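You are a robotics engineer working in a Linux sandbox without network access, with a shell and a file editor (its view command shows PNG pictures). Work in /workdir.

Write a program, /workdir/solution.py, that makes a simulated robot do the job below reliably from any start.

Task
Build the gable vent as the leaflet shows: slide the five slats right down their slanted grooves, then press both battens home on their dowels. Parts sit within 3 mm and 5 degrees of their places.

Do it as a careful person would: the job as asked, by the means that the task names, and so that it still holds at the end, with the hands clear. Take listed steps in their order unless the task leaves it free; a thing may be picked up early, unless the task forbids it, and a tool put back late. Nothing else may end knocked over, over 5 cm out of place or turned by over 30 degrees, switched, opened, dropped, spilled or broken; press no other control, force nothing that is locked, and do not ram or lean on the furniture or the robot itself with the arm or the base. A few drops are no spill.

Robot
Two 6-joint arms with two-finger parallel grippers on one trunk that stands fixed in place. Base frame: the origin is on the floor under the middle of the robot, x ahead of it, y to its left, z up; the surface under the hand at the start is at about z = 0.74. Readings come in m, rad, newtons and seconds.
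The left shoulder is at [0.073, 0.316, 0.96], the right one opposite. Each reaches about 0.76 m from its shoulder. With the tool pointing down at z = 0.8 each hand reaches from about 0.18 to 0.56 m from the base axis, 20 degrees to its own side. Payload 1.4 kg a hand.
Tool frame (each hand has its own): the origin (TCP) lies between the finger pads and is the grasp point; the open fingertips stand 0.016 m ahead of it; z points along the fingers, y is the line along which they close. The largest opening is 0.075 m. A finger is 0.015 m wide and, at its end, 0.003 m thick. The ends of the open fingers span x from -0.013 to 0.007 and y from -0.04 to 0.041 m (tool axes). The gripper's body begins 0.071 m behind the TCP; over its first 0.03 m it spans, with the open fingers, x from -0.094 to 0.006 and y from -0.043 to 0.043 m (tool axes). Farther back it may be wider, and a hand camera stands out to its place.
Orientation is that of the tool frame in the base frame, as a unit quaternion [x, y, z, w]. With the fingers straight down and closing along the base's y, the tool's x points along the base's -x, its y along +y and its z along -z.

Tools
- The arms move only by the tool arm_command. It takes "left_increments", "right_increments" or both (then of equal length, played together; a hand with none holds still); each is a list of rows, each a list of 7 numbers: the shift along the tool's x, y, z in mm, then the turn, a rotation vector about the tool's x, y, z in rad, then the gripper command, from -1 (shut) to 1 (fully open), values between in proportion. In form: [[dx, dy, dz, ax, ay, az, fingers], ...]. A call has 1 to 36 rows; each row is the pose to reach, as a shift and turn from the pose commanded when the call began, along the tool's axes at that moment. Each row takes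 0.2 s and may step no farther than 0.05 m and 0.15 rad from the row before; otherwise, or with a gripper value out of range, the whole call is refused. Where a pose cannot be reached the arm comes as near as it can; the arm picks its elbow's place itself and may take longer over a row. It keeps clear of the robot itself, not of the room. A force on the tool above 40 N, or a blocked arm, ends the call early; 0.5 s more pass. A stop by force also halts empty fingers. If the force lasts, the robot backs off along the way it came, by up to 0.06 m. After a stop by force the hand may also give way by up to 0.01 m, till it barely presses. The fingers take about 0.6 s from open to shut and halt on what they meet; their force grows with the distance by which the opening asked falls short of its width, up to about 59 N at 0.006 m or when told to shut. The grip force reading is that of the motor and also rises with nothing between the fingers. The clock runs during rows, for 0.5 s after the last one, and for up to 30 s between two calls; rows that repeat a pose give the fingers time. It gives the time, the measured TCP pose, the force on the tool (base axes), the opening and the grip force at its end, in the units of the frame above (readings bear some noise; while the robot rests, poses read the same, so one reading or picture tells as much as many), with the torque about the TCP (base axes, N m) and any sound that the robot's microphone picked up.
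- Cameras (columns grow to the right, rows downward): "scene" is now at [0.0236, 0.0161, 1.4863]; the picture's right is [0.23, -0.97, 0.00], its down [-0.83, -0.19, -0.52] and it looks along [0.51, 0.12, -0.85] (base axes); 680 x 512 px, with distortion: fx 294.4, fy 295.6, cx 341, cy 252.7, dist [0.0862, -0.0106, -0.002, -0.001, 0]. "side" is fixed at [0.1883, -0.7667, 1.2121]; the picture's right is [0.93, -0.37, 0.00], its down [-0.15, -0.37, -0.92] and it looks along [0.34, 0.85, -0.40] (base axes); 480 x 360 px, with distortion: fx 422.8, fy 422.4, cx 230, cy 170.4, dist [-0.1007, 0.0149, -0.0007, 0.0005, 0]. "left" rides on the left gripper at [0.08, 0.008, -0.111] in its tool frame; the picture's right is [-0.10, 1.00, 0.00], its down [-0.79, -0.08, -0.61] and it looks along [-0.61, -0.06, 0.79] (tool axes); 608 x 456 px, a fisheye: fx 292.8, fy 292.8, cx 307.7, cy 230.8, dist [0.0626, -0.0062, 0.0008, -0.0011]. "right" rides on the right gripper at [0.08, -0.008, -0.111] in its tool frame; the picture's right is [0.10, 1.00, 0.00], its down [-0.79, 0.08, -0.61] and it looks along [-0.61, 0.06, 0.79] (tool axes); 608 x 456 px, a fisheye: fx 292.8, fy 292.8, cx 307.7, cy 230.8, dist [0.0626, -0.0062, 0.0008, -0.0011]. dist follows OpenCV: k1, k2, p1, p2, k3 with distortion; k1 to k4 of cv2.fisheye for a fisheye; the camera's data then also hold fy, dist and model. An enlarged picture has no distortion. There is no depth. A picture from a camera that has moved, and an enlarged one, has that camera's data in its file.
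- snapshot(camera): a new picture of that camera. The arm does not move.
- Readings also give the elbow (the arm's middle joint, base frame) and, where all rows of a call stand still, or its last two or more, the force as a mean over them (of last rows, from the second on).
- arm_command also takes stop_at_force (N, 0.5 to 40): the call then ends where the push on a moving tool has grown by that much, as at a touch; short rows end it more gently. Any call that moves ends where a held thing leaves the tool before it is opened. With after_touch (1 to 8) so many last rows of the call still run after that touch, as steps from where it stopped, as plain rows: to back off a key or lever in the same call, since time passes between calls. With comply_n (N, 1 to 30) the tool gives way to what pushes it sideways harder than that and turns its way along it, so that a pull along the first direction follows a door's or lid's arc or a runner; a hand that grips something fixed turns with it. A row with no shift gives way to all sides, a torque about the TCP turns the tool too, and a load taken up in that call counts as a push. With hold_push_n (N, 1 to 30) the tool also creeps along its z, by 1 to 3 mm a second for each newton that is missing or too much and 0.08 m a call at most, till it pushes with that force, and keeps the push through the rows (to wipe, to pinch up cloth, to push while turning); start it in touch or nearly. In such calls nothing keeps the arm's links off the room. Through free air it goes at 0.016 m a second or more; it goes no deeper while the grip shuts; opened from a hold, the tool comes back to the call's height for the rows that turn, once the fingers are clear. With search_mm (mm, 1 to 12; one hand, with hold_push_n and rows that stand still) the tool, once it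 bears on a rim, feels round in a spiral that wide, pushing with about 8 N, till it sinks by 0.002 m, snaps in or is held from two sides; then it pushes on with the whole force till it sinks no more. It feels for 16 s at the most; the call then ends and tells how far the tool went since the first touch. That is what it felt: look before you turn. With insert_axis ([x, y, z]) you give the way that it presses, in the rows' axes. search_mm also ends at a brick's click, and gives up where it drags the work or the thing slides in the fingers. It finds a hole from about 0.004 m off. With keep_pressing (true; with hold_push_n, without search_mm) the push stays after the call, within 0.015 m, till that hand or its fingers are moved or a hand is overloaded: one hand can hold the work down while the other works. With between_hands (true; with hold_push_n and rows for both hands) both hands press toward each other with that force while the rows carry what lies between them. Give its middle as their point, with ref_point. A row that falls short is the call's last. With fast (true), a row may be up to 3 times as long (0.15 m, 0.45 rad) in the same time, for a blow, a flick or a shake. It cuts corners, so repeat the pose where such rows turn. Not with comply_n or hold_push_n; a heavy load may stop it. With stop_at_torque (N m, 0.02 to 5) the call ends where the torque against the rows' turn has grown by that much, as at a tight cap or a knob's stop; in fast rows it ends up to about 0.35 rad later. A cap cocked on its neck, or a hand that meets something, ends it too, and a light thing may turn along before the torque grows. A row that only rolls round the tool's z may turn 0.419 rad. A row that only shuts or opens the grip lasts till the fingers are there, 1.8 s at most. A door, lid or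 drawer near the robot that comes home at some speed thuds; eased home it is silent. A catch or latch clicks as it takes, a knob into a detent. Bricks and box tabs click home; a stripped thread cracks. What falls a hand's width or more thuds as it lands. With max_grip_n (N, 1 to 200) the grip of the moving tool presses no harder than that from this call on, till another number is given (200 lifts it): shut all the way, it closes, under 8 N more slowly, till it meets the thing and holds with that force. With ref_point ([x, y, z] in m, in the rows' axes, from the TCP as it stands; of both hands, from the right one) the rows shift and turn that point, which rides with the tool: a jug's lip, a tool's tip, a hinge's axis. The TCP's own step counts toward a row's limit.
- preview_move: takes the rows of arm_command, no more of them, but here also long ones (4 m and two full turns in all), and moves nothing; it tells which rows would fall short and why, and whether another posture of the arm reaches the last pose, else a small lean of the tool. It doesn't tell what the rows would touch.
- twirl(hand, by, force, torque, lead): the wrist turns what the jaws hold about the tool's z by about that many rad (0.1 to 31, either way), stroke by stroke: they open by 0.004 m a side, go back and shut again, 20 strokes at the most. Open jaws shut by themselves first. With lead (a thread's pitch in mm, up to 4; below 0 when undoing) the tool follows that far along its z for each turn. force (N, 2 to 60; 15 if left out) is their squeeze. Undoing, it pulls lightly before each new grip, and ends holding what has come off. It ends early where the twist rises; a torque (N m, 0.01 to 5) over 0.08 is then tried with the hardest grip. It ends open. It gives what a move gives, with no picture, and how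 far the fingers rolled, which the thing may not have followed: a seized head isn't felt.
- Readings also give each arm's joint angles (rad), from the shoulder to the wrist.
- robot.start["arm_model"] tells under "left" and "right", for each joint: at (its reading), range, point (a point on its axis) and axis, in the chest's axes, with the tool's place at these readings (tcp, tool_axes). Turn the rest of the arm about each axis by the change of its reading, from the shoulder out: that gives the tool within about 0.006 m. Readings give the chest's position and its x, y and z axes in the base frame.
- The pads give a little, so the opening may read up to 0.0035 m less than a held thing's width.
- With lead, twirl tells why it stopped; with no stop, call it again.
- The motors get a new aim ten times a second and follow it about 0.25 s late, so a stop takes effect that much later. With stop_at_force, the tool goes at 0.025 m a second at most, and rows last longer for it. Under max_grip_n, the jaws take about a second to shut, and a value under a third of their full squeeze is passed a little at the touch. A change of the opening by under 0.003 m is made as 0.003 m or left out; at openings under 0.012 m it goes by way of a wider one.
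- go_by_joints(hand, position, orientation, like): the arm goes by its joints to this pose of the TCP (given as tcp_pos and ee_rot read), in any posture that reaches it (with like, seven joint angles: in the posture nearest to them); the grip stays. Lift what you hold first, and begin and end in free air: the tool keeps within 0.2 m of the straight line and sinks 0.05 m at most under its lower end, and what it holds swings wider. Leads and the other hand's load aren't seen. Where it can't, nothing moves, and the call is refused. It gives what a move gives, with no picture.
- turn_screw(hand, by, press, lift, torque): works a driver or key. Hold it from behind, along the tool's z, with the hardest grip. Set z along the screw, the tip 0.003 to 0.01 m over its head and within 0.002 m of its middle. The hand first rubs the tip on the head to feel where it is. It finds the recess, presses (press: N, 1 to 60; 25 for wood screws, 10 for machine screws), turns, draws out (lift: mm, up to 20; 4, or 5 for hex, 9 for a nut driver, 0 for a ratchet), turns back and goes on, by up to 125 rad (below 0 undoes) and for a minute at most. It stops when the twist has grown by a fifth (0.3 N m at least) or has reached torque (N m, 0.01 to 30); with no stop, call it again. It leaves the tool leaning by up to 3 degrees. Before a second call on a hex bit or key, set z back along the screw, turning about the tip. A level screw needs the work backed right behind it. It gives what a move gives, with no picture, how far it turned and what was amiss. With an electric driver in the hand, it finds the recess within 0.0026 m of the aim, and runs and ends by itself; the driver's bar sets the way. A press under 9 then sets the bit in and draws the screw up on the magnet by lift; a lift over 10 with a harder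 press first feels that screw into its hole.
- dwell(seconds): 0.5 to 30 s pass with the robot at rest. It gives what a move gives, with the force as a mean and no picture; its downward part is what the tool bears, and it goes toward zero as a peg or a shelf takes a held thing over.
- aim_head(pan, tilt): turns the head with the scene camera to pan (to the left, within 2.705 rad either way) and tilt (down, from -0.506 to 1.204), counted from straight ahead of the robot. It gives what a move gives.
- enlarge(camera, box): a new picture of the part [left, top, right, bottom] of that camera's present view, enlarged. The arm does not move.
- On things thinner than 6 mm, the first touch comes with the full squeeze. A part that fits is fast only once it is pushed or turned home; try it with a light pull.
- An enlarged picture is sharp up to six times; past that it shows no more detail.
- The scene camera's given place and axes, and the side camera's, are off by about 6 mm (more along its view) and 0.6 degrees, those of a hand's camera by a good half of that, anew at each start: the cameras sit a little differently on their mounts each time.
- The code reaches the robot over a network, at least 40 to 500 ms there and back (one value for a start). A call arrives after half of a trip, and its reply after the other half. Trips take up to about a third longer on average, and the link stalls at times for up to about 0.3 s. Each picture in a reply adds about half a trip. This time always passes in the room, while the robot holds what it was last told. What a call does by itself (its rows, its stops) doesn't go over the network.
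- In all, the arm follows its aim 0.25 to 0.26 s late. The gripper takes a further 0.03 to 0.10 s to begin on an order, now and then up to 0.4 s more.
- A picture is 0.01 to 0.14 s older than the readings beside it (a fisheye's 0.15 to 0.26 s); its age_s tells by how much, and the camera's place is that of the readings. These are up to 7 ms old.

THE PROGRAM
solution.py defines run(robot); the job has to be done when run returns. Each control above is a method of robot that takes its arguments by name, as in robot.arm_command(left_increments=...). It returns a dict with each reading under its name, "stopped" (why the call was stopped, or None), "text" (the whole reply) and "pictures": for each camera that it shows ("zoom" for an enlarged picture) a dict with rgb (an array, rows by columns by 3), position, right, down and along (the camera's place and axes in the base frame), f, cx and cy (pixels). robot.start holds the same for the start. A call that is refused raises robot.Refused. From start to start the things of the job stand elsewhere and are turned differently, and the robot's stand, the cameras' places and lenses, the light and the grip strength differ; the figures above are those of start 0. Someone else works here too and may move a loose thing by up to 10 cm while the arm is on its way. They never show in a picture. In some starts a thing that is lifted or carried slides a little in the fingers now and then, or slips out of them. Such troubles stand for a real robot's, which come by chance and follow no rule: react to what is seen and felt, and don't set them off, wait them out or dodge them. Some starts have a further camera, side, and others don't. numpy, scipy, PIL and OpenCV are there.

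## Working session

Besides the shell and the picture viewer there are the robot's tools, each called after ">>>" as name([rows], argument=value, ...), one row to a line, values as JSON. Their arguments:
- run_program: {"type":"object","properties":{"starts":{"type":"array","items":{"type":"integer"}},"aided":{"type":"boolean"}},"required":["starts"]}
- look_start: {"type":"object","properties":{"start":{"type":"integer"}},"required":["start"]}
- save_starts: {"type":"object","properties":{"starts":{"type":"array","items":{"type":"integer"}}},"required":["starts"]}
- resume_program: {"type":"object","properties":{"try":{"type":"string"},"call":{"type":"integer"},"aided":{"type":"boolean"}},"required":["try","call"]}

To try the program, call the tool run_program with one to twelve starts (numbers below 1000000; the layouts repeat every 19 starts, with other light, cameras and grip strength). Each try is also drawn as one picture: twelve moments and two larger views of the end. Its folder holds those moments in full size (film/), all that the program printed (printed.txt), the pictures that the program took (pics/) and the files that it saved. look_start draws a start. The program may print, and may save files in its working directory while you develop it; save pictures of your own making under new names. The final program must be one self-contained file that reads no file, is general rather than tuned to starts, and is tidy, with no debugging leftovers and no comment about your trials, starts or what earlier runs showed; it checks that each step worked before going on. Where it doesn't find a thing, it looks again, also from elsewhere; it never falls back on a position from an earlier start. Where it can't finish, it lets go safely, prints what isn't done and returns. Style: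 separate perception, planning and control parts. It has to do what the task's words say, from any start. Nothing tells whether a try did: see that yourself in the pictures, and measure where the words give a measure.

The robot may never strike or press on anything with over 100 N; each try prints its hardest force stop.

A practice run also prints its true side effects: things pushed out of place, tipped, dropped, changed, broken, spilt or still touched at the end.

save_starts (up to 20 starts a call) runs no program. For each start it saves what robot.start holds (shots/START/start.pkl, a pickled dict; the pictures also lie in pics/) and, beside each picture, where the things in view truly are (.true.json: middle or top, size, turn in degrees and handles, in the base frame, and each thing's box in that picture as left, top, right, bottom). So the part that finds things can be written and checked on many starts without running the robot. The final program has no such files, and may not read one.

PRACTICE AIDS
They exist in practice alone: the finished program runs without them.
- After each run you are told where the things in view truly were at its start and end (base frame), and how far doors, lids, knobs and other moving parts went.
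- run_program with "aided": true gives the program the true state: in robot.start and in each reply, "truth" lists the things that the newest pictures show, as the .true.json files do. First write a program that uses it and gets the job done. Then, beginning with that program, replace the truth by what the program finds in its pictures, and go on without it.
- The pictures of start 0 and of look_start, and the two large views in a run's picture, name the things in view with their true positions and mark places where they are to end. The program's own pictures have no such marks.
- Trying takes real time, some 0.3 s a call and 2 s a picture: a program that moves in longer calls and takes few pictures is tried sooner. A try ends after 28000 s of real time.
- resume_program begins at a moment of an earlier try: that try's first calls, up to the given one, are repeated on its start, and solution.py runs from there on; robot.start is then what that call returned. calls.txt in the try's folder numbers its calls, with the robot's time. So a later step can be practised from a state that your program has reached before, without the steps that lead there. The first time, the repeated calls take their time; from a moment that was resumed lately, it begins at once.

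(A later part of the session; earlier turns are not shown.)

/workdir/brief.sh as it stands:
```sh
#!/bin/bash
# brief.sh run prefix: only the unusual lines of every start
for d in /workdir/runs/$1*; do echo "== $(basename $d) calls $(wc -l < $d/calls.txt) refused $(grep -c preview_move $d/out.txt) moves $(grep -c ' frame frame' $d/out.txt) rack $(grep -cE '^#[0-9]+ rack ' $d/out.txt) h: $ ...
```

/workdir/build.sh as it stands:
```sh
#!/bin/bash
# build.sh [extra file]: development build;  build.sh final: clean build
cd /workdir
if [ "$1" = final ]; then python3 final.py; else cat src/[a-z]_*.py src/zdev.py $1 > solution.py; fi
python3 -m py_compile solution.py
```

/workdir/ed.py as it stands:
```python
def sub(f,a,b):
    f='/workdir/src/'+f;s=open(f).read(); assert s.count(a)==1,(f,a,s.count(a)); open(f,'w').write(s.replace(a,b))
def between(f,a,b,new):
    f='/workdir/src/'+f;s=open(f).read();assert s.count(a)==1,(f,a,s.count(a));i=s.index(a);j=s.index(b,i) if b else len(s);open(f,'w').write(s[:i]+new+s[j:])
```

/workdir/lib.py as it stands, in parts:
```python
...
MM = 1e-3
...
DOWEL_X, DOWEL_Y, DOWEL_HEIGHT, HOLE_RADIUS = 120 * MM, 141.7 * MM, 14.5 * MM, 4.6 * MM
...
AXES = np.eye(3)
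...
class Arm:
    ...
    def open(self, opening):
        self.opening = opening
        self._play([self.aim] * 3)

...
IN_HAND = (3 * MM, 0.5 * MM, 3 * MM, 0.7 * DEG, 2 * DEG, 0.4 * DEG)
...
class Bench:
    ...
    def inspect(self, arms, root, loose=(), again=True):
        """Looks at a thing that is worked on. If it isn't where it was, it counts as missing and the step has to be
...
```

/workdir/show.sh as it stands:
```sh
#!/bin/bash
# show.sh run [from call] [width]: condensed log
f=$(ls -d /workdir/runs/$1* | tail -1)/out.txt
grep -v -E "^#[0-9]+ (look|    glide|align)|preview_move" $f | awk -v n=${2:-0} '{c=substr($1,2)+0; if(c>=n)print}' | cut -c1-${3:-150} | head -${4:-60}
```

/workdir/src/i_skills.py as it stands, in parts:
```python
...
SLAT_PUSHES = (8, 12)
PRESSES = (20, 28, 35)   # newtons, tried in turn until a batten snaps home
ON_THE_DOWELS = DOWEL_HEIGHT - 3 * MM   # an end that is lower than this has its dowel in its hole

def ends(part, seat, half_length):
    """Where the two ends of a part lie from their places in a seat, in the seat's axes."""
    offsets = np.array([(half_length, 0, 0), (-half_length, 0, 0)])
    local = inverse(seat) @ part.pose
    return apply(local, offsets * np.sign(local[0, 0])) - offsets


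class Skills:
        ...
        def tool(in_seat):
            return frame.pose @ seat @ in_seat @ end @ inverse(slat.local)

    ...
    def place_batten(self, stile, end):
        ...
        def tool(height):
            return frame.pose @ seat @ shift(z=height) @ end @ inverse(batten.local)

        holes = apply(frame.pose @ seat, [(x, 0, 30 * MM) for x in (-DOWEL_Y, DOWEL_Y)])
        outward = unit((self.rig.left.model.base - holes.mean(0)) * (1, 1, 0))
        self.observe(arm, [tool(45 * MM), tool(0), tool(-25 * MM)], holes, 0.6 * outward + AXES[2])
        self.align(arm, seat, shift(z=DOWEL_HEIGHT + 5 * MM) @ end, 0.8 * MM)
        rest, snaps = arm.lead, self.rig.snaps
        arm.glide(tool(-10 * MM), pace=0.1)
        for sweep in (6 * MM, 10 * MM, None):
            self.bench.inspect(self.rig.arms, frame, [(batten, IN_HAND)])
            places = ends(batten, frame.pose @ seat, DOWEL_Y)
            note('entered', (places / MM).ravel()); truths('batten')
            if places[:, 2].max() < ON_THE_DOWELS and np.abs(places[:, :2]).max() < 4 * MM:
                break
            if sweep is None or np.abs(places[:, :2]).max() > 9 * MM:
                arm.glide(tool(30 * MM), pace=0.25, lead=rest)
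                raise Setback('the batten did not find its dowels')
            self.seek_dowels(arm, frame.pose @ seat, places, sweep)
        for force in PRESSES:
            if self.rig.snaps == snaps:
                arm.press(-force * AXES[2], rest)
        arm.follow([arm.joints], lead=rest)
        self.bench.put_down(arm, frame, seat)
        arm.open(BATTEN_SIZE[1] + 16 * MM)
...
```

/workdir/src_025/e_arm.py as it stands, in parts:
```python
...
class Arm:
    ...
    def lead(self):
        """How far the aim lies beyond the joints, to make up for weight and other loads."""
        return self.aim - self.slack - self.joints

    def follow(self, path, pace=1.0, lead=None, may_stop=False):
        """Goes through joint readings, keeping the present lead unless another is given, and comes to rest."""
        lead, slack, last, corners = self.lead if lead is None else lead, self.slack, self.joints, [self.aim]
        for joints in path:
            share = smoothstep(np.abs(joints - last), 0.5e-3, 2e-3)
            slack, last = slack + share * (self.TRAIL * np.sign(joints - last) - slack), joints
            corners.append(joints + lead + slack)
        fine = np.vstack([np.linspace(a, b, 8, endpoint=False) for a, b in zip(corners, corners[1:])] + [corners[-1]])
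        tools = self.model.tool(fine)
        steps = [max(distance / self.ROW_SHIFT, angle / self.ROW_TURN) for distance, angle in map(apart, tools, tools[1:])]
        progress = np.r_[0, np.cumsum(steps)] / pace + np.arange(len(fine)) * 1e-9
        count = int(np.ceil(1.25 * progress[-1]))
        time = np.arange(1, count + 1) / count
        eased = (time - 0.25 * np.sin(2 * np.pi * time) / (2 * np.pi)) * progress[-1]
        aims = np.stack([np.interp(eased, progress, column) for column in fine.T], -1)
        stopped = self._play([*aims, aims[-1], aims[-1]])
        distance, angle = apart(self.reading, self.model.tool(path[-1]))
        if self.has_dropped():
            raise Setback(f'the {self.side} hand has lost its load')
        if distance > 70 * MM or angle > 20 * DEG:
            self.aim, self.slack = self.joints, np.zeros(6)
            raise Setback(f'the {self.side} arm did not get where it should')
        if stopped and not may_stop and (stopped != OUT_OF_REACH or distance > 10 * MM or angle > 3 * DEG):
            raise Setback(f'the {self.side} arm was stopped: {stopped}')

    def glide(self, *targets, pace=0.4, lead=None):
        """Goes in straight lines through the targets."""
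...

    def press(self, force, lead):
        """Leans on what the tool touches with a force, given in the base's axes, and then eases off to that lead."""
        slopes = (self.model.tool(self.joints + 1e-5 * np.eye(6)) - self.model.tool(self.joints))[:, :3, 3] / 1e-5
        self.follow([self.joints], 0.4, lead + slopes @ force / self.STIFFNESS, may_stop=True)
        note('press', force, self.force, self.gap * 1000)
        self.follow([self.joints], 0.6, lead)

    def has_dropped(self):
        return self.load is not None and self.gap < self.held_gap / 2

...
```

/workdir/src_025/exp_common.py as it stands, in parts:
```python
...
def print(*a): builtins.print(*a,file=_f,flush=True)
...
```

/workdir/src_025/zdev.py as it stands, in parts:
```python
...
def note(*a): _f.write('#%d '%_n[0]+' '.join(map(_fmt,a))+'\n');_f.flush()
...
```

```bash
cd /workdir; f=runs/029_start61/out.txt; grep -v preview $f | awk '{c=substr($1,2)+0; if((c>=253&&c<=275)||(c>=290&&c<=300)||(c>=325&&c<=334))print}' | cut -c1-190; echo; f=runs/029_start57/out.txt; grep -v preview $f | awk '{c=substr($1,2)+0; if((c>=213&&c<=230))print}' | cut -c1-190
```

```text
#253     glide r 1 [ 0.8  0.3 -0.1 -0.1 -0.  -0.2] [ 1.  -0.3  0.5] room 0.61
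#254     glide r 1 [ 0.1  0.   0.8 -0.   0.   0.1] [-1.6 -0.7 -0.3] room 0.61
#255     glide r 1 [-1.3  0.4 -1.1  0.  -0.2  0.1] [ 0.3  1.  -0.6] room 0.60
#257 look l[ 0.   0.   0.  -0.1  0.   0. ] r[-0.1 -0.   0.1 -0.  -0.   0.1] batten0:0.92(35)/0.73(11) batten1:0.94(23)/0.95(30) frame:0.88(213)/0.89(124)
#257 align [ 1.2  0.2  2.   1.2  1.   0.8]
#258     glide r 1 [ 1.6 -0.  -0.   0.   0.4  0.1] [-1.7 -0.4 -0.5] room 0.60
#259     glide r 1 [ 0.6 -0.1  1.9  0.1  0.1  0.2] [ 1.7  0.7 -0.2] room 0.61
#260     glide r 1 [ 0.1  0.2  0.3  0.  -0.2 -0.1] [-0.3 -0.6 -1.3] room 0.61
#262 look l[ 0.  0. -0. -0.  0. -0.] r[-0.1 -0.5 -0.1  0.1 -0.1  0.1] batten0:0.92(34)/0.73(11) batten1:0.93(23)/0.95(30) frame:0.88(213)/0.92(125)
#262 align [ 0.  -0.3  0.4  0.  -0.4 -0.8]
#263     glide r 2 [ -6.7  -0.7 -21.8  -0.1  -0.9   0.1] [ 2.   0.   8.7] room 0.63
#265 look l[-0.1 -0.   0.1 -0.   0.   0. ] r[-0.4  0.3 -1.7  0.  -0.  -0.1] batten0:0.92(35)/0.68(11) batten1:0.94(23)/0.94(29) frame:0.87(206)/0.92(121)
#265 entered [ 2.1 -0.  14.4  2.1 -0.2 14.1]
#265    truth cedar batten [0.52, -0.152, 0.826] -79 0
#265    truth cedar batten [0.522, -0.387, 0.748] 88 0
#267     glide r 9 [-4.4  1.1  0.5 -0.3 -1.1 -0.2] [ 1.5 -0.3  6.2] room 0.65
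#269 look l[ 0.  -0.1  0.1 -0.   0.   0. ] r[-0.2 -0.6  0.7 -0.1 -0.2  0. ] batten0:0.94(35)/0.66(11) batten1:0.95(24)/0.95(29) frame:0.87(207)/0.91(121)
#269 entered [  4.7   0.2  14.4   4.7   0.5  14.2]
#269    truth cedar batten [0.522, -0.151, 0.826] -79 1
#269    truth cedar batten [0.522, -0.387, 0.748] 88 0
#272     glide r 11 [-5.4 -0.6  2.2  0.5 -1.5  0.2] [ 2.3  1.   5.5] room 0.69
#274 look l[-0.1  0.   0.   0.  -0.   0. ] r[-0.2  1.4 -0.3  0.1  0.  -0.2] batten0:0.94(35)/0.79(11) batten1:0.95(24)/0.96(28) frame:0.87(206)/0.90(120)
#274 entered [  6.1   0.4  14.4   6.1   1.4  13.9]
#274    truth cedar batten [0.523, -0.15, 0.826] -79 0
#274    truth cedar batten [0.522, -0.387, 0.748] 88 0
#275     glide r 2 [-0.8 -1.1  0.2 -0.1 -0.1  0. ] [ 0.9  1.8 -0.9] room 0.69
#275 SETBACK the batten did not find its dowels
#291 look l[-0.2  2.2 -0.5  0.2 -0.2  0.1] r[-0.  -0.6  0.3 -0.  -0.   0.1] batten0:0.89(30)/0.74(11) batten1:0.85(15)/0.95(31) frame:0.95(229)/0.88(133)
#292     glide r 2 [-0.6  0.3 -0.9  0.1  0.1 -0.1] [-0.9 -0.2 -1.9] room 0.71
#293     glide r 1 [-0.4 -0.5 -0.2 -0.1 -0.   0.1] [-1.4 -0.2  0.4] room 0.72
#295 look l[ 0.1  0.4  0.4  0.  -0.   0. ] r[ 0.3  0.5  0.6  0.1  0.1 -0.1] batten0:0.90(30)/0.76(11) batten1:0.86(15)/0.96(29) frame:0.90(217)/0.90(122)
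#295 align [-0.   0.5 -0.9 -0.   0.1 -0.4]
#296     glide r 2 [ -8.8  -0.2 -20.4   0.   -0.7  -0. ] [  1.3   0.8  10.8] room 0.74
#298 look l[ 0.1  0.4  0.4  0.1 -0.1  0.1] r[-0.5  0.7 -1.7 -0.1 -0.2 -0.1] batten0:0.90(30)/0.73(11) batten1:0.85(13)/0.96(28) frame:0.92(216)/0.91(120)
#298 entered [  2.8   1.4  14.    2.8   0.8  13.3]
#298    truth cedar batten [0.521, -0.15, 0.826] -79 0
#298    truth cedar batten [0.522, -0.387, 0.748] 88 0
#300     glide r 9 [-5.6  0.5  1.5 -0.2 -1.8 -0.3] [ 1.9  1.5  6.6] room 0.77
#325     glide r 2 [ 0.3 -0.1  2.1 -0.  -0.1  0.2] [ 1.2  0.2 -0.3] room 0.87
#326     glide r 1 [-2.8  0.1 -0.8  0.1 -0.2  0. ] [-1.1 -0.4 -1.1] room 0.85
#327     glide r 1 [ 1.7  0.   1.8 -0.3  0.1 -0.2] [ 1.8  0.9  0.2] room 0.87
#328     glide r 1 [-0.5 -0.8 -0.5  0.2 -0.2  0.1] [-0.4  0.6 -0.9] room 0.87
#330 look l[ 0.1 -0.1  0.1  0.   0.  -0. ] r[ 0.3  0.7  0.4  0.   0.  -0. ] batten0:0.92(29)/0.84(12) batten1:0.00(0)/0.96(29) frame:0.87(204)/0.95(128)
#330 align [-0.3 -0.5  0.3 -0.3 -0.2 -0.3]
#331     glide r 2 [ -5.    0.3 -13.9   0.1  -0.2   0.1] [-0.8  0.5  5.4] room 0.89
#333 look l[ 0.1 -0.  -0.  -0.   0.  -0. ] r[-0.9 -0.5 -1.1  0.1 -0.1  0. ] batten0:0.82(29)/0.77(12) batten1:0.99(4)/0.95(28) frame:0.93(183)/0.96(126)
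#333 entered [ 0.9 -0.4  6.3  0.9  0.2  5.5]
#333    truth cedar batten [0.518, -0.151, 0.818] -79 1
#333    truth cedar batten [0.522, -0.387, 0.748] 88 0
#334   ! arm_command None heard: snap
#334 press [ -0.  -0. -20.] [-0.6 -1.2 16.4] 31.1

#217 look l[ 1.2  0.6  0.8  0.9 -0.2  0.4] r[ 0.1 -1.5  0.4  0.1  0.   0.2] batten0:0.89(44)/0.89(14) frame:0.91(153)/0.95(143) batten1:0.90(31)/0.97(28)
#218     glide r 2 [ 1.9 -1.5 -0.2  0.5  0.5 -0. ] [ 0.4 -0.3  0.2] room 0.57
#219     glide r 1 [ 1.2  0.5  1.8 -0.   0.  -0. ] [ 2.   0.5 -0.5] room 0.57
#220     glide r 1 [-0.  -0.5 -0.3 -0.   0.   0.1] [-0.6 -1.2 -1.4] room 0.57
#222 look l[-0.1  0.2  0.3 -0.   0.  -0. ] r[ 0.1  1.2  0.7  0.1  0.1 -0.1] batten0:0.88(44)/0.84(14) frame:0.78(142)/0.93(137) batten1:0.91(15)/0.96(28)
#222 align [-0.3  1.  -0.4 -0.3  0.9 -0.1]
#223     glide r 2 [-11.3   0.9 -19.4  -0.2  -0.5   0.1] [-1.3 -0.8  7.2] room 0.59
#225 look l[ 0.   0.   0.1 -0.   0.   0. ] r[-0.7  0.9 -1.7  0.  -0.1 -0.1] batten0:0.92(44)/0.87(14) frame:0.85(129)/0.92(132) batten1:0.93(16)/0.95(27)
#225 entered [  2.1   2.   14.    2.1   1.7  14.3]
#225    truth cedar batten [0.551, -0.022, 0.826] -77 0
#225    truth cedar batten [0.543, -0.273, 0.748] 78 0
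#227     glide r 9 [-9.4  2.3 11.4 -0.5 -3.2  0.2] [ 2.2  1.7  1.5] room 0.63
#229 look l[-0.  -0.1  0.1  0.   0.   0. ] r[-0.   0.1  0.8  0.1  0.1 -0. ] batten0:0.90(44)/0.87(14) frame:0.88(118)/0.92(131) batten1:0.93(13)/0.95(23)
#229 entered [ 14.2   2.2  14.8  14.5   2.1   2.7]
#229    truth cedar batten [0.563, -0.019, 0.821] -77 3
#229    truth cedar batten [0.543, -0.273, 0.748] 78 0
#230     glide r 2 [-1.   0.6  2.4 -0.1 -0.4  0.1] [-0.9 -0.4 -2.3] room 0.60
#230 SETBACK the batten did not find its dowels
```

```bash
cd /workdir; cat > t33.py <<'E'
import glob,re,sys,numpy as np
seqs=[]
for d in sorted(glob.glob('runs/02[3-9]*'))+sorted(glob.glob('runs/0[3-9]*')):
    if len(sys.argv)>1 and d[5:8] not in sys.argv[1:]: continue
    try: L=[l for l in open(d+'/out.txt') if 'preview' not in l]
    except: continue
    cur=None;hold=''
    for i,l in enumerate(L):
        if 'take batten' in l: hold=l.split('batten')[1].strip()
        if ' align ' in l: al=l; cur=None
        if ' entered ' in l and hold:
            v=np.array(re.findall(r'-?\d+\.\d*',l.split('entered')[1]),float)
            if cur is None: cur=[d[5:],l.split()[0],hold,np.array(re.findall(r'-?\d+\.\d*',al.split('align')[1]),float),[]];seqs.append(cur)
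            cur[4].append(v)
ok=[s for s in seqs if max(s[4][0][2],s[4][0][5])<11.5]
print(len(seqs),len(ok))
for s in seqs:
    if len(s[4])>1 or max(s[4][0][2],s[4][0][5])>=11.5: print(s[0],s[1],re.sub(' +',' ',s[2]),s[3],'|',' | '.join(' '.join('%.1f'%x for x in v) for v in s[4]))
E
python3 t33.py | cut -c1-200
```

```text
96 87
023_start33 #330 0.4 [ 0. 0. 13. 0. 156. 0.] [-3.1  0.1  1.  -3.1  0.7  0.2] | -1.8 1.4 14.4 -1.4 2.8 -0.6 | -1.8 3.4 14.6 -1.3 2.8 -0.6 | -1.7 2.1 14.7 -1.3 3.5 -1.0
025_start41 #342 [-30. 0. 13. 0. 156. 0.] [-0.6 -0.3 -0.7 -0.6 -0.1  0.1] | 3.2 0.6 14.5 3.2 0.8 14.5 | 10.7 2.8 14.7 10.7 3.1 14.5
025_start44 #409 [ 60. 0. 13. 0. 168. 0.] [ 0.1  1.  -0.2  0.1 -0.1  0.8] | 0.3 0.9 11.8 0.3 0.4 5.1 | 0.2 0.2 10.7 0.3 0.4 5.0
026_start43 #523 [ 0. 0. 13. 0. 156. 0.] [3.5 1.1 2.6 3.5 0.1 1.4] | 3.3 0.9 14.2 3.3 0.6 14.3 | 8.5 4.4 14.3 8.5 5.6 14.2 | 0.4 -0.3 6.7 0.4 0.3 8.7
028_start53 #408 [ 0. 0. 13. 170.1 1.4 17.9] [-0.   1.   0.2 -0.   0.   0.5] | 0.5 0.5 15.9 0.5 -0.4 14.9 | 0.8 0.5 16.3 0.8 -0.4 14.6 | 0.7 0.5 16.1 0.7 -0.2 14.7
029_start57 #225 [-30. 0. 13. 0. 156. 0.] [-0.3  1.  -0.4 -0.3  0.9 -0.1] | 2.1 2.0 14.0 2.1 1.7 14.3 | 14.2 2.2 14.8 14.5 2.1 2.7
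029_start61 #265 [ 0. 0. 13. 0. 168. 0.] [ 0.  -0.3  0.4  0.  -0.4 -0.8] | 2.1 -0.0 14.4 2.1 -0.2 14.1 | 4.7 0.2 14.4 4.7 0.5 14.2 | 6.1 0.4 14.4 6.1 1.4 13.9
029_start61 #298 [ 0. 0. 13. 0. 168. 0.] [-0.   0.5 -0.9 -0.   0.1 -0.4] | 2.8 1.4 14.0 2.8 0.8 13.3 | 6.5 1.6 14.1 6.5 0.4 13.1 | 7.4 0.6 14.3 7.4 3.8 13.5
029_start65 #318 [ 0. 0. 13. 0. 168. 0.] [-0.4 -0.6 -1.6 -0.4 -0.  -0.6] | -1.9 -1.7 13.2 -1.9 -1.1 13.7 | 0.6 -0.4 5.3 0.6 0.4 5.8
```

```bash
cd /workdir; f=runs/029_start67/out.txt; grep -n SETBACK $f | cut -c1-150; n=$(grep SETBACK $f | grep -v "not where" | head -1 | sed 's/#\([0-9]*\).*/\1/'); grep -v preview $f | awk -v n=$n '{c=substr($1,2)+0; if(c>=n-14&&c<=n+1&&$1~/^#/)print}' | cut -c1-190; ./show.sh 029_start62 20 170 24; ./show.sh 029_start64 20 170 14
```

```text
237:#306 SETBACK a thing is not where it was
261:#340 SETBACK SVD did not converge
#331 look l[-0.3  1.   1.7 -0.5 -0.4  0.5] r[ 0.8 -0.6  0.3  0.3 -0.2 -0.1] batten0:0.92(45)/0.84(21) frame:0.92(147)/0.89(85)
#332     glide r 2 [ 2.5  1.7  1.8 -0.4  0.2 -0. ] [ 7.8  2.2  0.5] room 0.35
#333     glide r 1 [-1.3 -1.4 -1.4  0.1  0.  -0.2] [-3.6 -1.2 -1.6] room 0.32
#334     glide r 1 [ 1.5  1.3  0.5 -0.1  0.1  0.3] [ 1.8  1.  -1. ] room 0.36
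#335     glide r 1 [-0.9 -0.7 -1.3  0.  -0.  -0. ] [-1.6 -0.4 -0.8] room 0.33
#337 look l[-0.1 -0.  -0.2 -0.  -0.   0. ] r[ 0.  -0.2 -0.   0.1  0.  -0. ] batten0:0.92(45)/0.84(21) frame:0.88(147)/0.86(82)
#337 align [ 0.1 -0.4  1.4  0.1 -0.1  1.7]
#338     glide r 3 [ -6.6  -0.2 -13.5   0.9  -0.2  -0.4] [-2.4 -1.4  4.4] room 0.42
#340 look l[ 0.4  0.  -0.5 -0.   0.1  0. ] r[-0.5  0.2 -0.   0.2 -0.1  0.2] batten0:0.92(44)/0.77(21) frame:0.92(112)/0.81(79)
#340 entered [-0.4 -4.5  5.1 -0.4 -2.7  5.3]
#340    truth cedar batten [0.302, -0.113, 0.812] 1 0
#340    truth cedar batten [0.542, -0.111, 0.818] 1 1
#340 SETBACK SVD did not converge
#340 Traceback (EITHER_END, self.planner.batten_fitting(self.bench.frame.pose[None], stile)[0, 0]))
#20 find batten0@(566,-254,748|9.8) 0.94 [0.94 0.76 0.54 0.7 0.41]
#20 frame move 1.5 1.16 [right (118,0,-16|-90.0) (499,-70,844|-80.0)]
#32   ! arm_command stopped in row 5 (right hand): the held thing left the tool; the commanded pose is now the measured one
#32 SETBACK the right hand has lost its load
#40 survey rack@(495,314,787|-80.6) 0.934 279
#40 survey batten0@(566,-253,748|9.7) 0.959 49.8
#40 survey batten1@(582,-361,748|-0.4) 0.956 91
#40 find frame@(483,-2,804|-96.2) 0.953 [0.88 0.95 0.43 0.37 0.49 0.48 0.34 0.34 0.56 0.53]
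#40 frame move 1.61 1.15 [right (0,-143,-16|-0.0) (499,-60,844|-80.0)]
#53 carried frame@(497,-61,843|-80.0)
#53    truth vent frame [0.492, -0.058, 0.815] -80 1
#57 frame frame@(494,-59,804|-79.9)
#57    truth vent frame [0.491, -0.056, 0.779] -80 0
#70 rack -0.06 -0.0606 rack@(435,307,787|-80.5)
#70    truth slat rack [0.433, 0.309, 0.757] -81 0
#70 take slat [   0.    0.   31.    0.  170.    0.]
#98 entered [  1.    0.6  54.4   1.    0.9  54.2]
#103 heights [-0.1 -0.5] 0.984 33.1
#103    truth seat [-0.7 -0.3  0.3] 45
#103 take slat [   0.    0.   31.    0.  170.    0.]
#128 entered [  0.2   0.3  55.1   0.2   0.5  55.4]
#133 heights [-0.2  0.4] 0.934 25.1
#133    truth seat [-0.6 -0.1  0.1] 45
#133 take slat [   0.    0.   31.    0.  180.    0.]
#20 find batten0@(500,-291,748|26.2) 0.876 [0.88 0.72 0.67 0.67 0.49]
#20 frame move 2.38 2.14 [left (0,-143,-16|180.0) (495,80,844|-100.0)]
#30   ! arm_command stopped in row 10 (left hand): the held thing left the tool; the commanded pose is now the measured one
#30 SETBACK the left hand has lost its load
#38 survey rack@(522,446,787|-68.8) 0.938 289
#38 survey batten0@(500,-291,748|26.2) 0.957 78.1
#38 survey batten1@(526,-121,748|-4.3) 0.939 49.8
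#38 find frame@(507,116,804|-96.4) 0.957 [0.89 0.96 0.47 0.53 0.63 0.59 0.47 0.49 0.4 0.39]
#38 frame move inf 2.15 [left (0,-143,-16|180.0) (495,80,844|-100.0)]
#50 carried frame@(495,80,845|-99.9)
#50    truth vent frame [0.495, 0.083, 0.818] -100 1
#54 frame frame@(493,81,804|-99.9)
#54    truth vent frame [0.493, 0.083, 0.779] -100 0
#54 frame move 1.53 1.53 None
```

```bash
cd /workdir; cp -r src src_029; cat ed.py; cat > e1.py <<'E'
from ed import *
sub('e_arm.py','''            slack, last = slack + share * (self.TRAIL * np.sign(joints - last) - slack), joints
            corners.append(joints + lead + slack)
''','''            slack = slack + share * (self.TRAIL * np.sign(joints - last) - slack)
            corners += [last + lead + slack, joints + lead + slack]
            last = joints
''')
sub('e_arm.py','''        """Goes through joint readings, keeping the present lead unless another is given, and comes to rest."""''',
'''        """Goes through joint readings, keeping the present lead unless another is given, and comes to rest.
        Before each stretch it takes up the slack of the joints that turn back."""''')
between('e_arm.py','    def press(self, force, lead):','    def has_dropped','''    def bear(self, force, lead):
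        """Leans on what the tool touches with a force, given in the base's axes, on top of that lead."""
        slopes = (self.model.tool(self.joints + 1e-5 * np.eye(6)) - self.model.tool(self.joints))[:, :3, 3] / 1e-5
        self.follow([self.joints], 0.1 + 0.015 * np.linalg.norm(force), lead + slopes @ force / self.STIFFNESS, may_stop=True)

    def press(self, force, lead):
        self.bear(force, lead)
        note('press', force, self.force, self.gap * 1000)
        self.follow([self.joints], 0.6, lead)

''')
sub('i_skills.py','''        arm.glide(tool(-10 * MM), pace=0.1)
        for sweep''','''        arm.glide(tool(DOWEL_HEIGHT - 5 * MM), pace=0.08)
        for sweep''')
sub('i_skills.py','''            self.bench.inspect(self.rig.arms, frame, [(batten, IN_HAND)])
            places = ends(batten, frame.pose @ seat, DOWEL_Y)
''','''            arm.bear(-FEELING * AXES[2], rest)
            self.bench.inspect(self.rig.arms, frame, [(batten, IN_HAND)])
            places = ends(batten, frame.pose @ seat, DOWEL_Y)
''')
sub('i_skills.py','''            if places[:, 2].max() < ON_THE_DOWELS and np.abs(places[:, :2]).max() < 4 * MM:
                break
            if sweep is None or np.abs(places[:, :2]).max() > 9 * MM:
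''','''            is_astray = np.abs(places[:, :2]).max() > 9 * MM
            if places[:, 2].max() < ON_THE_DOWELS and not is_astray:
                break
            if sweep is None or is_astray:
''')
sub('i_skills.py','''PRESSES = (20, 28, 35)   # newtons, tried in turn until a batten snaps home
''','''FEELING = 7              # newtons with which a batten feels for its dowels
PRESSES = (20, 28, 35)   # newtons, tried in turn until it snaps home
''')
E
python3 e1.py && ./build.sh && grep -n "def between" -A8 ed.py | head -5
```

```text
def sub(f,a,b):
    f='/workdir/src/'+f;s=open(f).read(); assert s.count(a)==1,(f,a,s.count(a)); open(f,'w').write(s.replace(a,b))
def between(f,a,b,new):
    f='/workdir/src/'+f;s=open(f).read();assert s.count(a)==1,(f,a,s.count(a));i=s.index(a);j=s.index(b,i) if b else len(s);open(f,'w').write(s[:i]+new+s[j:])
3:def between(f,a,b,new):
4-    f='/workdir/src/'+f;s=open(f).read();assert s.count(a)==1,(f,a,s.count(a));i=s.index(a);j=s.index(b,i) if b else len(s);open(f,'w').write(s[:i]+new+s[j:])
```

```bash
cd /workdir; python3 - <<'E'
from ed import *
sub('e_arm.py','0.1 + 0.015 * np.linalg.norm(force)','0.25')
E
./build.sh
```

```text
(no output)
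```

>>> run_program(starts=[57,61,65,67,41,43,33,69,70,71], aided=true)

```text
start 57: the program ran to its end; ended at 586 s after 309 calls; force stops 0; side effects: none; picture: runs/030_start57/film.png
truly, at the start (base frame, m): vent frame middle [0.522, 0.093, 0.779], turned -77.0 degrees; cedar slat middle [0.367, 0.411, 0.787], turned -75.0 degrees; cedar slat middle [0.42, 0.426, 0.787], turned -75.0 degrees; cedar slat middle [0.473, 0.44, 0.787], turned -75.0 degrees; cedar slat middle [0.526, 0.455, 0.787], turned -75.0 degrees; cedar slat middle [0.579, 0.47, 0.787], turned -75.0 degrees; cedar batten middle [0.575, -0.129, 0.748], turned -80.0 degrees; cedar batten middle [0.543, -0.273, 0.748], turned 78.0 degrees; slat rack middle [0.473, 0.44, 0.757], turned -75.0 degrees
truly, at the end (base frame, m): vent frame middle [0.455, -0.034, 0.779], turned -79.0 degrees; cedar slat middle [0.373, -0.05, 0.774], turned -79.0 degrees; cedar slat middle [0.418, -0.04, 0.774], turned -79.0 degrees; cedar slat middle [0.463, -0.031, 0.774], turned -79.0 degrees; cedar slat middle [0.508, -0.022, 0.774], turned -79.0 degrees; cedar slat middle [0.553, -0.013, 0.774], turned -79.0 degrees; cedar batten middle [0.478, -0.152, 0.812], turned -79.0 degrees; cedar batten middle [0.431, 0.084, 0.813], turned 101.0 degrees; slat rack middle [0.469, 0.441, 0.757], turned -74.0 degrees

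start 61: the program ran to its end; ended at 591 s after 314 calls; force stops 0; side effects: none; picture: runs/030_start61/film.png
truly, at the start (base frame, m): vent frame middle [0.538, -0.012, 0.779], turned -88.0 degrees; cedar slat middle [0.378, 0.267, 0.787], turned -87.0 degrees; cedar slat middle [0.433, 0.27, 0.787], turned -87.0 degrees; cedar slat middle [0.488, 0.273, 0.787], turned -87.0 degrees; cedar slat middle [0.543, 0.275, 0.787], turned -87.0 degrees; cedar slat middle [0.598, 0.278, 0.787], turned -87.0 degrees; cedar batten middle [0.507, -0.222, 0.748], turned -86.0 degrees; cedar batten middle [0.522, -0.387, 0.748], turned 88.0 degrees; slat rack middle [0.488, 0.273, 0.757], turned -87.0 degrees
truly, at the end (base frame, m): vent frame middle [0.492, -0.038, 0.779], turned -80.0 degrees; cedar slat middle [0.41, -0.052, 0.774], turned -80.0 degrees; cedar slat middle [0.455, -0.045, 0.774], turned -80.0 degrees; cedar slat middle [0.5, -0.036, 0.774], turned -80.0 degrees; cedar slat middle [0.546, -0.029, 0.774], turned -80.0 degrees; cedar slat middle [0.591, -0.021, 0.774], turned -80.0 degrees; cedar batten middle [0.513, -0.156, 0.812], turned -80.0 degrees; cedar batten middle [0.471, 0.08, 0.812], turned 100.0 degrees; slat rack middle [0.49, 0.27, 0.757], turned -87.0 degrees

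start 65: the program ran to its end; ended at 539 s after 296 calls; force stops 0; side effects: none; picture: runs/030_start65/film.png
truly, at the start (base frame, m): vent frame middle [0.576, -0.021, 0.779], turned 6.0 degrees; cedar slat middle [0.407, 0.311, 0.787], turned -72.0 degrees; cedar slat middle [0.459, 0.328, 0.787], turned -72.0 degrees; cedar slat middle [0.512, 0.345, 0.787], turned -72.0 degrees; cedar slat middle [0.564, 0.362, 0.787], turned -72.0 degrees; cedar slat middle [0.616, 0.38, 0.787], turned -72.0 degrees; cedar batten middle [0.5, -0.251, 0.748], turned -88.0 degrees; cedar batten middle [0.523, -0.323, 0.748], turned 95.0 degrees; slat rack middle [0.512, 0.345, 0.757], turned -72.0 degrees
truly, at the end (base frame, m): vent frame middle [0.494, -0.06, 0.779], turned -80.0 degrees; cedar slat middle [0.411, -0.074, 0.774], turned -80.0 degrees; cedar slat middle [0.457, -0.066, 0.774], turned -80.0 degrees; cedar slat middle [0.502, -0.059, 0.774], turned -80.0 degrees; cedar slat middle [0.548, -0.051, 0.774], turned -80.0 degrees; cedar slat middle [0.593, -0.043, 0.774], turned -80.0 degrees; cedar batten middle [0.473, 0.058, 0.812], turned -80.0 degrees; cedar batten middle [0.514, -0.179, 0.812], turned 100.0 degrees; slat rack middle [0.513, 0.344, 0.757], turned -72.0 degrees

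start 67: the program ran to its end; ended at 664 s after 356 calls; force stops 0; side effects: none; picture: runs/030_start67/film.png
truly, at the start (base frame, m): vent frame middle [0.514, 0.029, 0.779], turned 78.0 degrees; cedar slat middle [0.368, 0.318, 0.787], turned -59.0 degrees; cedar slat middle [0.415, 0.346, 0.787], turned -59.0 degrees; cedar slat middle [0.462, 0.374, 0.787], turned -59.0 degrees; cedar slat middle [0.509, 0.402, 0.787], turned -59.0 degrees; cedar slat middle [0.557, 0.43, 0.787], turned -59.0 degrees; cedar batten middle [0.457, -0.205, 0.748], turned -74.0 degrees; cedar batten middle [0.584, -0.376, 0.748], turned -91.0 degrees; slat rack middle [0.462, 0.374, 0.757], turned -59.0 degrees
truly, at the end (base frame, m): vent frame middle [0.427, -0.112, 0.779], turned -180.0 degrees; cedar slat middle [0.425, -0.028, 0.774], turned 0.0 degrees; cedar slat middle [0.427, -0.074, 0.774], turned 0.0 degrees; cedar slat middle [0.428, -0.12, 0.774], turned 0.0 degrees; cedar slat middle [0.428, -0.166, 0.774], turned 0.0 degrees; cedar slat middle [0.428, -0.212, 0.774], turned -180.0 degrees; cedar batten middle [0.307, -0.113, 0.812], turned 0.0 degrees; cedar batten middle [0.547, -0.11, 0.812], turned 0.0 degrees; slat rack middle [0.465, 0.376, 0.757], turned -60.0 degrees

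start 41: the program ran to its end; ended at 598 s after 333 calls; force stops 0; side effects: none; picture: runs/030_start41/film.png
truly, at the start (base frame, m): vent frame middle [0.499, 0.03, 0.779], turned -11.0 degrees; cedar slat middle [0.397, 0.428, 0.787], turned -112.0 degrees; cedar slat middle [0.448, 0.407, 0.787], turned -112.0 degrees; cedar slat middle [0.499, 0.386, 0.787], turned -112.0 degrees; cedar slat middle [0.55, 0.365, 0.787], turned -112.0 degrees; cedar slat middle [0.601, 0.345, 0.787], turned -112.0 degrees; cedar batten middle [0.45, -0.203, 0.748], turned -92.0 degrees; cedar batten middle [0.495, -0.277, 0.748], turned -92.0 degrees; slat rack middle [0.499, 0.386, 0.757], turned -112.0 degrees
truly, at the end (base frame, m): vent frame middle [0.481, 0.035, 0.779], turned -60.0 degrees; cedar slat middle [0.408, -0.007, 0.774], turned 120.0 degrees; cedar slat middle [0.448, 0.017, 0.774], turned 120.0 degrees; cedar slat middle [0.488, 0.04, 0.774], turned 120.0 degrees; cedar slat middle [0.527, 0.063, 0.774], turned 120.0 degrees; cedar slat middle [0.567, 0.086, 0.774], turned 120.0 degrees; cedar batten middle [0.541, -0.068, 0.812], turned -60.0 degrees; cedar batten middle [0.42, 0.139, 0.812], turned -60.0 degrees; slat rack middle [0.503, 0.386, 0.757], turned -112.0 degrees

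start 43: the program ran to its end; ended at 558 s after 330 calls; force stops 1, the hardest at 40 N; side effects: none; picture: runs/030_start43/film.png
truly, at the start (base frame, m): vent frame middle [0.485, 0.008, 0.779], turned -97.0 degrees; cedar slat middle [0.385, 0.301, 0.787], turned -81.0 degrees; cedar slat middle [0.44, 0.309, 0.787], turned -81.0 degrees; cedar slat middle [0.494, 0.318, 0.787], turned -81.0 degrees; cedar slat middle [0.548, 0.327, 0.787], turned -81.0 degrees; cedar slat middle [0.603, 0.336, 0.787], turned -81.0 degrees; cedar batten middle [0.563, -0.25, 0.748], turned -80.0 degrees; cedar batten middle [0.579, -0.357, 0.748], turned -90.0 degrees; slat rack middle [0.494, 0.318, 0.757], turned -81.0 degrees
truly, at the end (base frame, m): vent frame middle [0.5, -0.074, 0.779], turned -80.0 degrees; cedar slat middle [0.418, -0.089, 0.774], turned -80.0 degrees; cedar slat middle [0.463, -0.08, 0.774], turned -80.0 degrees; cedar slat middle [0.508, -0.073, 0.774], turned -80.0 degrees; cedar slat middle [0.553, -0.065, 0.774], turned -80.0 degrees; cedar slat middle [0.599, -0.057, 0.774], turned -80.0 degrees; cedar batten middle [0.478, 0.044, 0.812], turned -80.0 degrees; cedar batten middle [0.521, -0.193, 0.812], turned -80.0 degrees; slat rack middle [0.495, 0.318, 0.757], turned -82.0 degrees

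start 33: the program ran to its end; ended at 601 s after 348 calls; force stops 0; side effects: none; picture: runs/030_start33/film.png
truly, at the start (base frame, m): vent frame middle [0.512, 0.085, 0.779], turned -88.0 degrees; cedar slat middle [0.36, 0.353, 0.787], turned -75.0 degrees; cedar slat middle [0.414, 0.367, 0.787], turned -75.0 degrees; cedar slat middle [0.467, 0.382, 0.787], turned -75.0 degrees; cedar slat middle [0.52, 0.396, 0.787], turned -75.0 degrees; cedar slat middle [0.573, 0.411, 0.787], turned -75.0 degrees; cedar batten middle [0.553, -0.124, 0.748], turned 85.0 degrees; cedar batten middle [0.49, -0.307, 0.748], turned 101.0 degrees; slat rack middle [0.467, 0.382, 0.757], turned -75.0 degrees
truly, at the end (base frame, m): vent frame middle [0.433, -0.1, 0.779], turned -90.0 degrees; cedar slat middle [0.349, -0.099, 0.774], turned -90.0 degrees; cedar slat middle [0.395, -0.099, 0.774], turned -90.0 degrees; cedar slat middle [0.441, -0.099, 0.774], turned -90.0 degrees; cedar slat middle [0.487, -0.098, 0.774], turned -90.0 degrees; cedar slat middle [0.533, -0.098, 0.774], turned -90.0 degrees; cedar batten middle [0.433, -0.22, 0.812], turned 90.0 degrees; cedar batten middle [0.431, 0.02, 0.812], turned 90.0 degrees; slat rack middle [0.472, 0.384, 0.757], turned -75.0 degrees

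start 69: the program ran to its end; ended at 554 s after 312 calls; force stops 0; side effects: none; picture: runs/030_start69/film.png
truly, at the start (base frame, m): vent frame middle [0.527, -0.114, 0.779], turned 84.0 degrees; cedar slat middle [0.415, 0.244, 0.787], turned -114.0 degrees; cedar slat middle [0.465, 0.222, 0.787], turned -114.0 degrees; cedar slat middle [0.516, 0.2, 0.787], turned -114.0 degrees; cedar slat middle [0.566, 0.178, 0.787], turned -114.0 degrees; cedar slat middle [0.616, 0.156, 0.787], turned -114.0 degrees; cedar batten middle [0.526, -0.291, 0.748], turned -90.0 degrees; cedar batten middle [0.528, -0.438, 0.748], turned -91.0 degrees; slat rack middle [0.516, 0.2, 0.757], turned -114.0 degrees
truly, at the end (base frame, m): vent frame middle [0.401, -0.102, 0.779], turned 180.0 degrees; cedar slat middle [0.402, -0.018, 0.774], turned 180.0 degrees; cedar slat middle [0.401, -0.064, 0.774], turned 180.0 degrees; cedar slat middle [0.401, -0.11, 0.774], turned 0.0 degrees; cedar slat middle [0.401, -0.156, 0.774], turned 0.0 degrees; cedar slat middle [0.4, -0.202, 0.774], turned 0.0 degrees; cedar batten middle [0.281, -0.101, 0.812], turned 0.0 degrees; cedar batten middle [0.521, -0.103, 0.812], turned 0.0 degrees

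start 70: the program ran to its end; ended at 1096 s after 639 calls; force stops 0; side effects: none; picture: runs/030_start70/film.png
truly, at the start (base frame, m): vent frame middle [0.463, 0.014, 0.779], turned -84.0 degrees; cedar slat middle [0.414, 0.326, 0.787], turned -97.0 degrees; cedar slat middle [0.469, 0.32, 0.787], turned -97.0 degrees; cedar slat middle [0.523, 0.313, 0.787], turned -97.0 degrees; cedar slat middle [0.578, 0.307, 0.787], turned -97.0 degrees; cedar slat middle [0.632, 0.3, 0.787], turned -97.0 degrees; cedar batten middle [0.481, -0.168, 0.748], turned -91.0 degrees; cedar batten middle [0.57, -0.257, 0.748], turned -94.0 degrees; slat rack middle [0.523, 0.313, 0.757], turned -97.0 degrees
truly, at the end (base frame, m): vent frame middle [0.439, 0.03, 0.779], turned -82.0 degrees; cedar slat middle [0.356, 0.018, 0.774], turned -82.0 degrees; cedar slat middle [0.402, 0.024, 0.774], turned -82.0 degrees; cedar slat middle [0.447, 0.032, 0.774], turned -82.0 degrees; cedar slat middle [0.493, 0.038, 0.774], turned -82.0 degrees; cedar slat middle [0.538, 0.044, 0.774], turned -82.0 degrees; cedar batten middle [0.422, 0.149, 0.812], turned -82.0 degrees; cedar batten middle [0.455, -0.089, 0.812], turned -82.0 degrees; slat rack middle [0.521, 0.313, 0.757], turned -97.0 degrees

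start 71: the program ran to its end; ended at 650 s after 375 calls; force stops 0; side effects: none; picture: runs/030_start71/film.png
truly, at the start (base frame, m): vent frame middle [0.512, 0.085, 0.779], turned -88.0 degrees; cedar slat middle [0.36, 0.353, 0.787], turned -75.0 degrees; cedar slat middle [0.414, 0.367, 0.787], turned -75.0 degrees; cedar slat middle [0.467, 0.382, 0.787], turned -75.0 degrees; cedar slat middle [0.52, 0.396, 0.787], turned -75.0 degrees; cedar slat middle [0.573, 0.411, 0.787], turned -75.0 degrees; cedar batten middle [0.553, -0.124, 0.748], turned 85.0 degrees; cedar batten middle [0.49, -0.307, 0.748], turned 101.0 degrees; slat rack middle [0.467, 0.382, 0.757], turned -75.0 degrees
truly, at the end (base frame, m): vent frame middle [0.438, -0.083, 0.779], turned -92.0 degrees; cedar slat middle [0.354, -0.079, 0.774], turned -92.0 degrees; cedar slat middle [0.4, -0.08, 0.774], turned -92.0 degrees; cedar slat middle [0.446, -0.082, 0.774], turned -92.0 degrees; cedar slat middle [0.492, -0.083, 0.774], turned -92.0 degrees; cedar slat middle [0.538, -0.085, 0.774], turned -92.0 degrees; cedar batten middle [0.434, -0.202, 0.812], turned 88.0 degrees; cedar batten middle [0.442, 0.037, 0.812], turned -92.0 degrees; slat rack middle [0.465, 0.383, 0.757], turned -74.0 degrees
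```

```bash
cd /workdir; ./brief.sh 030 140 14; python3 t33.py 030 | cut -c1-200
```

```text
== 030_start33 calls 348 refused 0 moves 1 rack 2 h: 0.3 -0.1 -0.3 -0.2 0.1 0.6 0.5  press: -20. -20.  entries 8
#66 SETBACK the slat did not find its grooves
== 030_start41 calls 333 refused 0 moves 1 rack 2 h: 0.1 0.7 0.2 0.8 1.9 0.3 0.7  press: -20. -20.  entries 7
== 030_start43 calls 330 refused 0 moves 1 rack 2 h: 0. 0.3 0.3 0.1 1.6 0.6 0.4  press: -20. -28. -20. -28.  entries 7
#317   ! arm_command stopped in row 17 (right hand): the force on the tool passed its limit at 40 N (the readings are from after the stop); 
== 030_start57 calls 309 refused 0 moves 1 rack 2 h: 0.3 0.1 -0.2 0.1 0.4 0.4 1.  press: -20. -20.  entries 7
== 030_start61 calls 314 refused 0 moves 1 rack 2 h: 0.2 1.3 0.7 0.8 0.7 0.1 0.7  press: -20. -20.  entries 7
== 030_start65 calls 296 refused 0 moves 1 rack 2 h: -0. 0.3 0.7 0.3 0.7 0.7 -0.1  press: -20. -20. -28.  entries 7
== 030_start67 calls 356 refused 0 moves 3 rack 0 h: -0. 0. -0.1 0.2 -0.1 2.6 0.  press: -20. -20. -28.  entries 7
== 030_start69 calls 312 refused 0 moves 1 rack 2 h: 0.3 0.2 0. -0. 0.2 3.3 0.6  press: -20. -28. -20.  entries 8
== 030_start70 calls 639 refused 0 moves 23 rack 2 h: 0.5 0.5 0. 0.5 0.3 0.3 0.3  press: -20. -20.  entries 7
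#56 SETBACK the right hand missed its grip
== 030_start71 calls 375 refused 0 moves 2 rack 2 h: 0. 0.1 -0.1 -0.2 0.4 0.4 0.5  press: -20. -20. -28. -35.  entries 7
#274   ! arm_command stopped in row 8 (right hand): the held thing left the tool; the commanded pose is now the measured one
#274 SETBACK the right hand has lost its load
#314   ! arm_command stopped in row 11 (right hand): the held thing left the tool; the commanded pose is now the measured one
#314 SETBACK the right hand has lost its load
#362   ! arm_command stopped in row 29 (right hand): the arm was blocked; the commanded pose is now the measured one
20 19
030_start69 #246 [ 30. 0. 13. 0. 168. 0.] [ 0.1  0.2 -0.3  0.1  0.4  0. ] | 0.0 1.0 11.6 0.0 0.6 10.0 | 0.1 1.4 8.8 0.2 0.9 6.5
```

```bash
cd /workdir; ./show.sh 030_start70 20 170 400 | grep -E "frame move|frame frame|SETBACK|take|rack " | head -50
```

```text
#20 frame move 2.03 2.03 None
#34 rack -0.08 -0.0756 rack@(439,318,787|-97.1)
#34    truth slat rack [0.447, 0.322, 0.757] -97 0
#34 frame move 2.04 2.04 None
#34 take slat [   0.    0.   31.    0.  180.    0.]
#45 frame move inf 2.17 [right (0,-143,-16|-0.0) (490,20,844|-90.0)]
#56 SETBACK the right hand missed its grip
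#64 frame move 1.63 1.63 None
#86 frame move 1.59 1.59 None
#86 take slat [   0.    0.   31.    0.  180.    0.]
#96 frame move 1.58 1.58 None
#118 frame move 1.59 1.59 None
#118 take slat [   0.    0.   31.    0.  180.    0.]
#126 frame move 1.62 1.62 None
#146 frame move 1.59 1.59 None
#146 take slat [   0.    0.   31.    0.  180.    0.]
#154 frame move 1.6 1.6 None
#175 frame move 1.59 1.59 None
#188 rack 0.0756 -0.00173 rack@(511,310,787|-97.1)
#188    truth slat rack [0.522, 0.313, 0.757] -97 0
#188 frame move 1.59 1.59 None
#188 take slat [   0.    0.   31.    0.  180.    0.]
#196 frame move 1.61 1.61 None
#218 take batten [   0.    0.   13.    0.  156.    0.]
#260 frame move 3.41 2.71 [left (0,-143,-16|180.0) (429,30,804|-80.0)]
#277 frame frame@(432,23,804|-80.5)
#277 frame move 3 2.57 [left (0,-143,-16|180.0) (429,30,804|-80.0)]
#291 frame frame@(432,25,804|-80.7)
#291 frame move 3 2.57 [left (0,-143,-16|180.0) (429,30,804|-80.0)]
#305 frame frame@(431,23,804|-80.9)
#305 frame move 3 2.57 [left (0,-143,-16|180.0) (429,30,804|-80.0)]
#319 frame frame@(431,23,804|-80.9)
#319 frame move 3 2.57 [right (0,-143,-16|-0.0) (429,30,804|-80.0)]
#334 frame frame@(430,24,804|-81.1)
#334 frame move 3 2.65 [left (0,-143,-16|180.0) (429,30,804|-80.0)]
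#348 frame frame@(430,25,804|-81.5)
#348 frame move 3 2.66 [right (0,-143,-16|-0.0) (429,30,804|-80.0)]
#362 frame frame@(430,24,804|-81.1)
#362 frame move 3 2.66 [left (0,-143,-16|180.0) (429,30,804|-80.0)]
#378 frame frame@(431,25,804|-81.4)
#378 frame move 3 2.66 [right (0,-143,-16|-0.0) (429,30,804|-80.0)]
#392 frame frame@(431,22,804|-81.3)
#392 frame move 3 2.68 [left (0,-143,-16|180.0) (429,30,804|-80.0)]
#406 frame frame@(430,24,804|-81.7)
#406 frame move 3 2.68 [left (0,-143,-16|180.0) (429,30,804|-80.0)]
#419 frame frame@(431,25,804|-81.6)
#419 frame move 3 2.68 [left (0,-143,-16|180.0) (429,30,804|-80.0)]
#432 frame frame@(430,25,804|-81.6)
#432 frame move 3 2.68 [right (0,-143,-16|-0.0) (429,30,804|-80.0)]
#446 frame frame@(430,23,804|-81.3)
```

```bash
cd /workdir; g(){ grep -v preview runs/$1/out.txt | awk -v a=$2 -v b=$3 '{c=substr($1,2)+0; if(c>=a&&c<=b&&$1~/^#/)print}' | cut -c1-${4:-170}; }; g 030_start43 308 320; echo; g 030_start71 350 364; echo; g 030_start33 56 66
```

```text
#308     glide r 1 [-0.7  0.7  0.9  0.1 -0.2  0.1] [ 0.3 -0.2  0.1] room 0.66
#310 look l[-0.1  0.1  0.1  0.  -0.   0. ] r[-0.  -0.1  0.5  0.1 -0.1  0. ] batten1:0.94(42)/0.85(11) frame:0.87(148)/0.92(122)
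#310 align [ 1.   0.7 -0.7  1.   0.9 -1.4]
#311     glide r 1 [-2.6 -0.1 -4.   0.  -0.3  0.3] [ 1.1  0.4  2.7] room 0.68
#314 look l[-0.1  0.1  0.2  0.  -0.   0. ] r[-1.5  1.  -1.9  0.2 -0.2 -0. ] batten1:0.92(42)/0.85(11) frame:0.89(138)/0.92(119)
#314 entered [-0.2  0.7  8.4 -0.2  1.1  9.2]
#314    truth cedar batten [0.478, 0.044, 0.812] -80 0
#314    truth cedar batten [0.521, -0.192, 0.821] -80 0
#315 press [ -0.  -0. -20.] [  3.    0.8  16.6] 31.1
#317   ! arm_command stopped in row 17 (right hand): the force on the tool passed its limit at 40 N (the readings are from after the stop); the commanded pose is now the 
#317 press [ -0.  -0. -28.] [ 0.5  0.4  1.6] 31.1

#350     glide r 1 [ 1.8 -1.5  1.8 -0.   0.   0. ] [ 1.1  0.1 -1.2] room 0.64
#351     glide r 1 [ 0.5 -0.5  0.3 -0.   0.   0. ] [-1.5 -0.9 -0.9] room 0.63
#353 look l[ 0. -0.  0. -0. -0.  0.] r[-0.2  0.2 -0.3  0.   0.1  0. ] batten0:0.83(45)/0.85(14) frame:0.86(138)/0.85(132)
#353 align [-0.7 -0.6 -0.2 -0.7 -0.5 -0.1]
#354     glide r 1 [-2.1  1.5 -2.5  0.1  0.1 -0. ] [-0.4 -0.4  0.2] room 0.62
#357 look l[ 0.   0.   0.1 -0.  -0.   0. ] r[-1.   0.8 -1.  -0.  -0.2 -0. ] batten0:0.77(43)/0.83(14) frame:0.90(114)/0.86(119)
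#357 entered [-1.1 -0.5  0.2 -1.1 -0.7  0.1]
#357    truth cedar batten [0.434, -0.202, 0.812] 88 0
#357    truth cedar batten [0.441, 0.037, 0.812] -92 179
#358 press [ -0.  -0. -20.] [-1.3  0.5 19.9] 31.2
#360 press [ -0.  -0. -28.] [-1.  -0.7 23.2] 31.2
#362   ! arm_command stopped in row 29 (right hand): the arm was blocked; the commanded pose is now the measured one
#362 press [ -0.  -0. -35.] [ 1.2  0.9  1.5] 31.2

#56     glide l 1 [ 0.7  0.5  0.1  0.   0.3  0.3] [ 1.3 -1.6 -1.3] room 0.97
#58 look l[-1.8 -0.8 -0.2  0.1 -0.1  0.2] r[-0.2 -0.2 -0.  -0.  -0.   0. ] slat4:0.73(10)/0.98(27) frame:0.85(77)/0.95(101)
#58 align [ 0.6 -1.7 -0.9  0.6  0.7  0.4]
#59     glide l 1 [-0.9  0.2 -0.5 -0.1 -0.1 -0.1] [ 1.  -0.5 -0.7] room 0.98
#61 look l[-0.4 -0.3 -0.1  0.   0.1 -0.1] r[ 0.   0.   0.1 -0.   0.  -0. ] slat4:0.75(10)/0.98(27) frame:0.85(74)/0.95(101)
#61 align [ 0.7 -0.1  0.6  0.7 -0.1  0.5]
#63     glide l 6 [-2.4 10.6 -8.7 -1.6  0.4  0. ] [-3.5 -0.5  3. ] room 0.97
#65 shifted
#65 look l[-0.6  0.9 -1.2  0.  -0.1 -0.1] r[-0.2 -0.  -0.1 -0.  -0.   0. ] slat4:0.80(9)/0.93(30) frame:0.86(43)/0.97(85)
#65 entered [  1.5   5.1  69.9   1.5   5.   70. ]
#66     glide l 4 [-1.7  2.3  0.5 -0.6 -0.2 -0.2] [ 1.9 -1.1 -1.9] room 1.02
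#66 SETBACK the slat did not find its grooves
```

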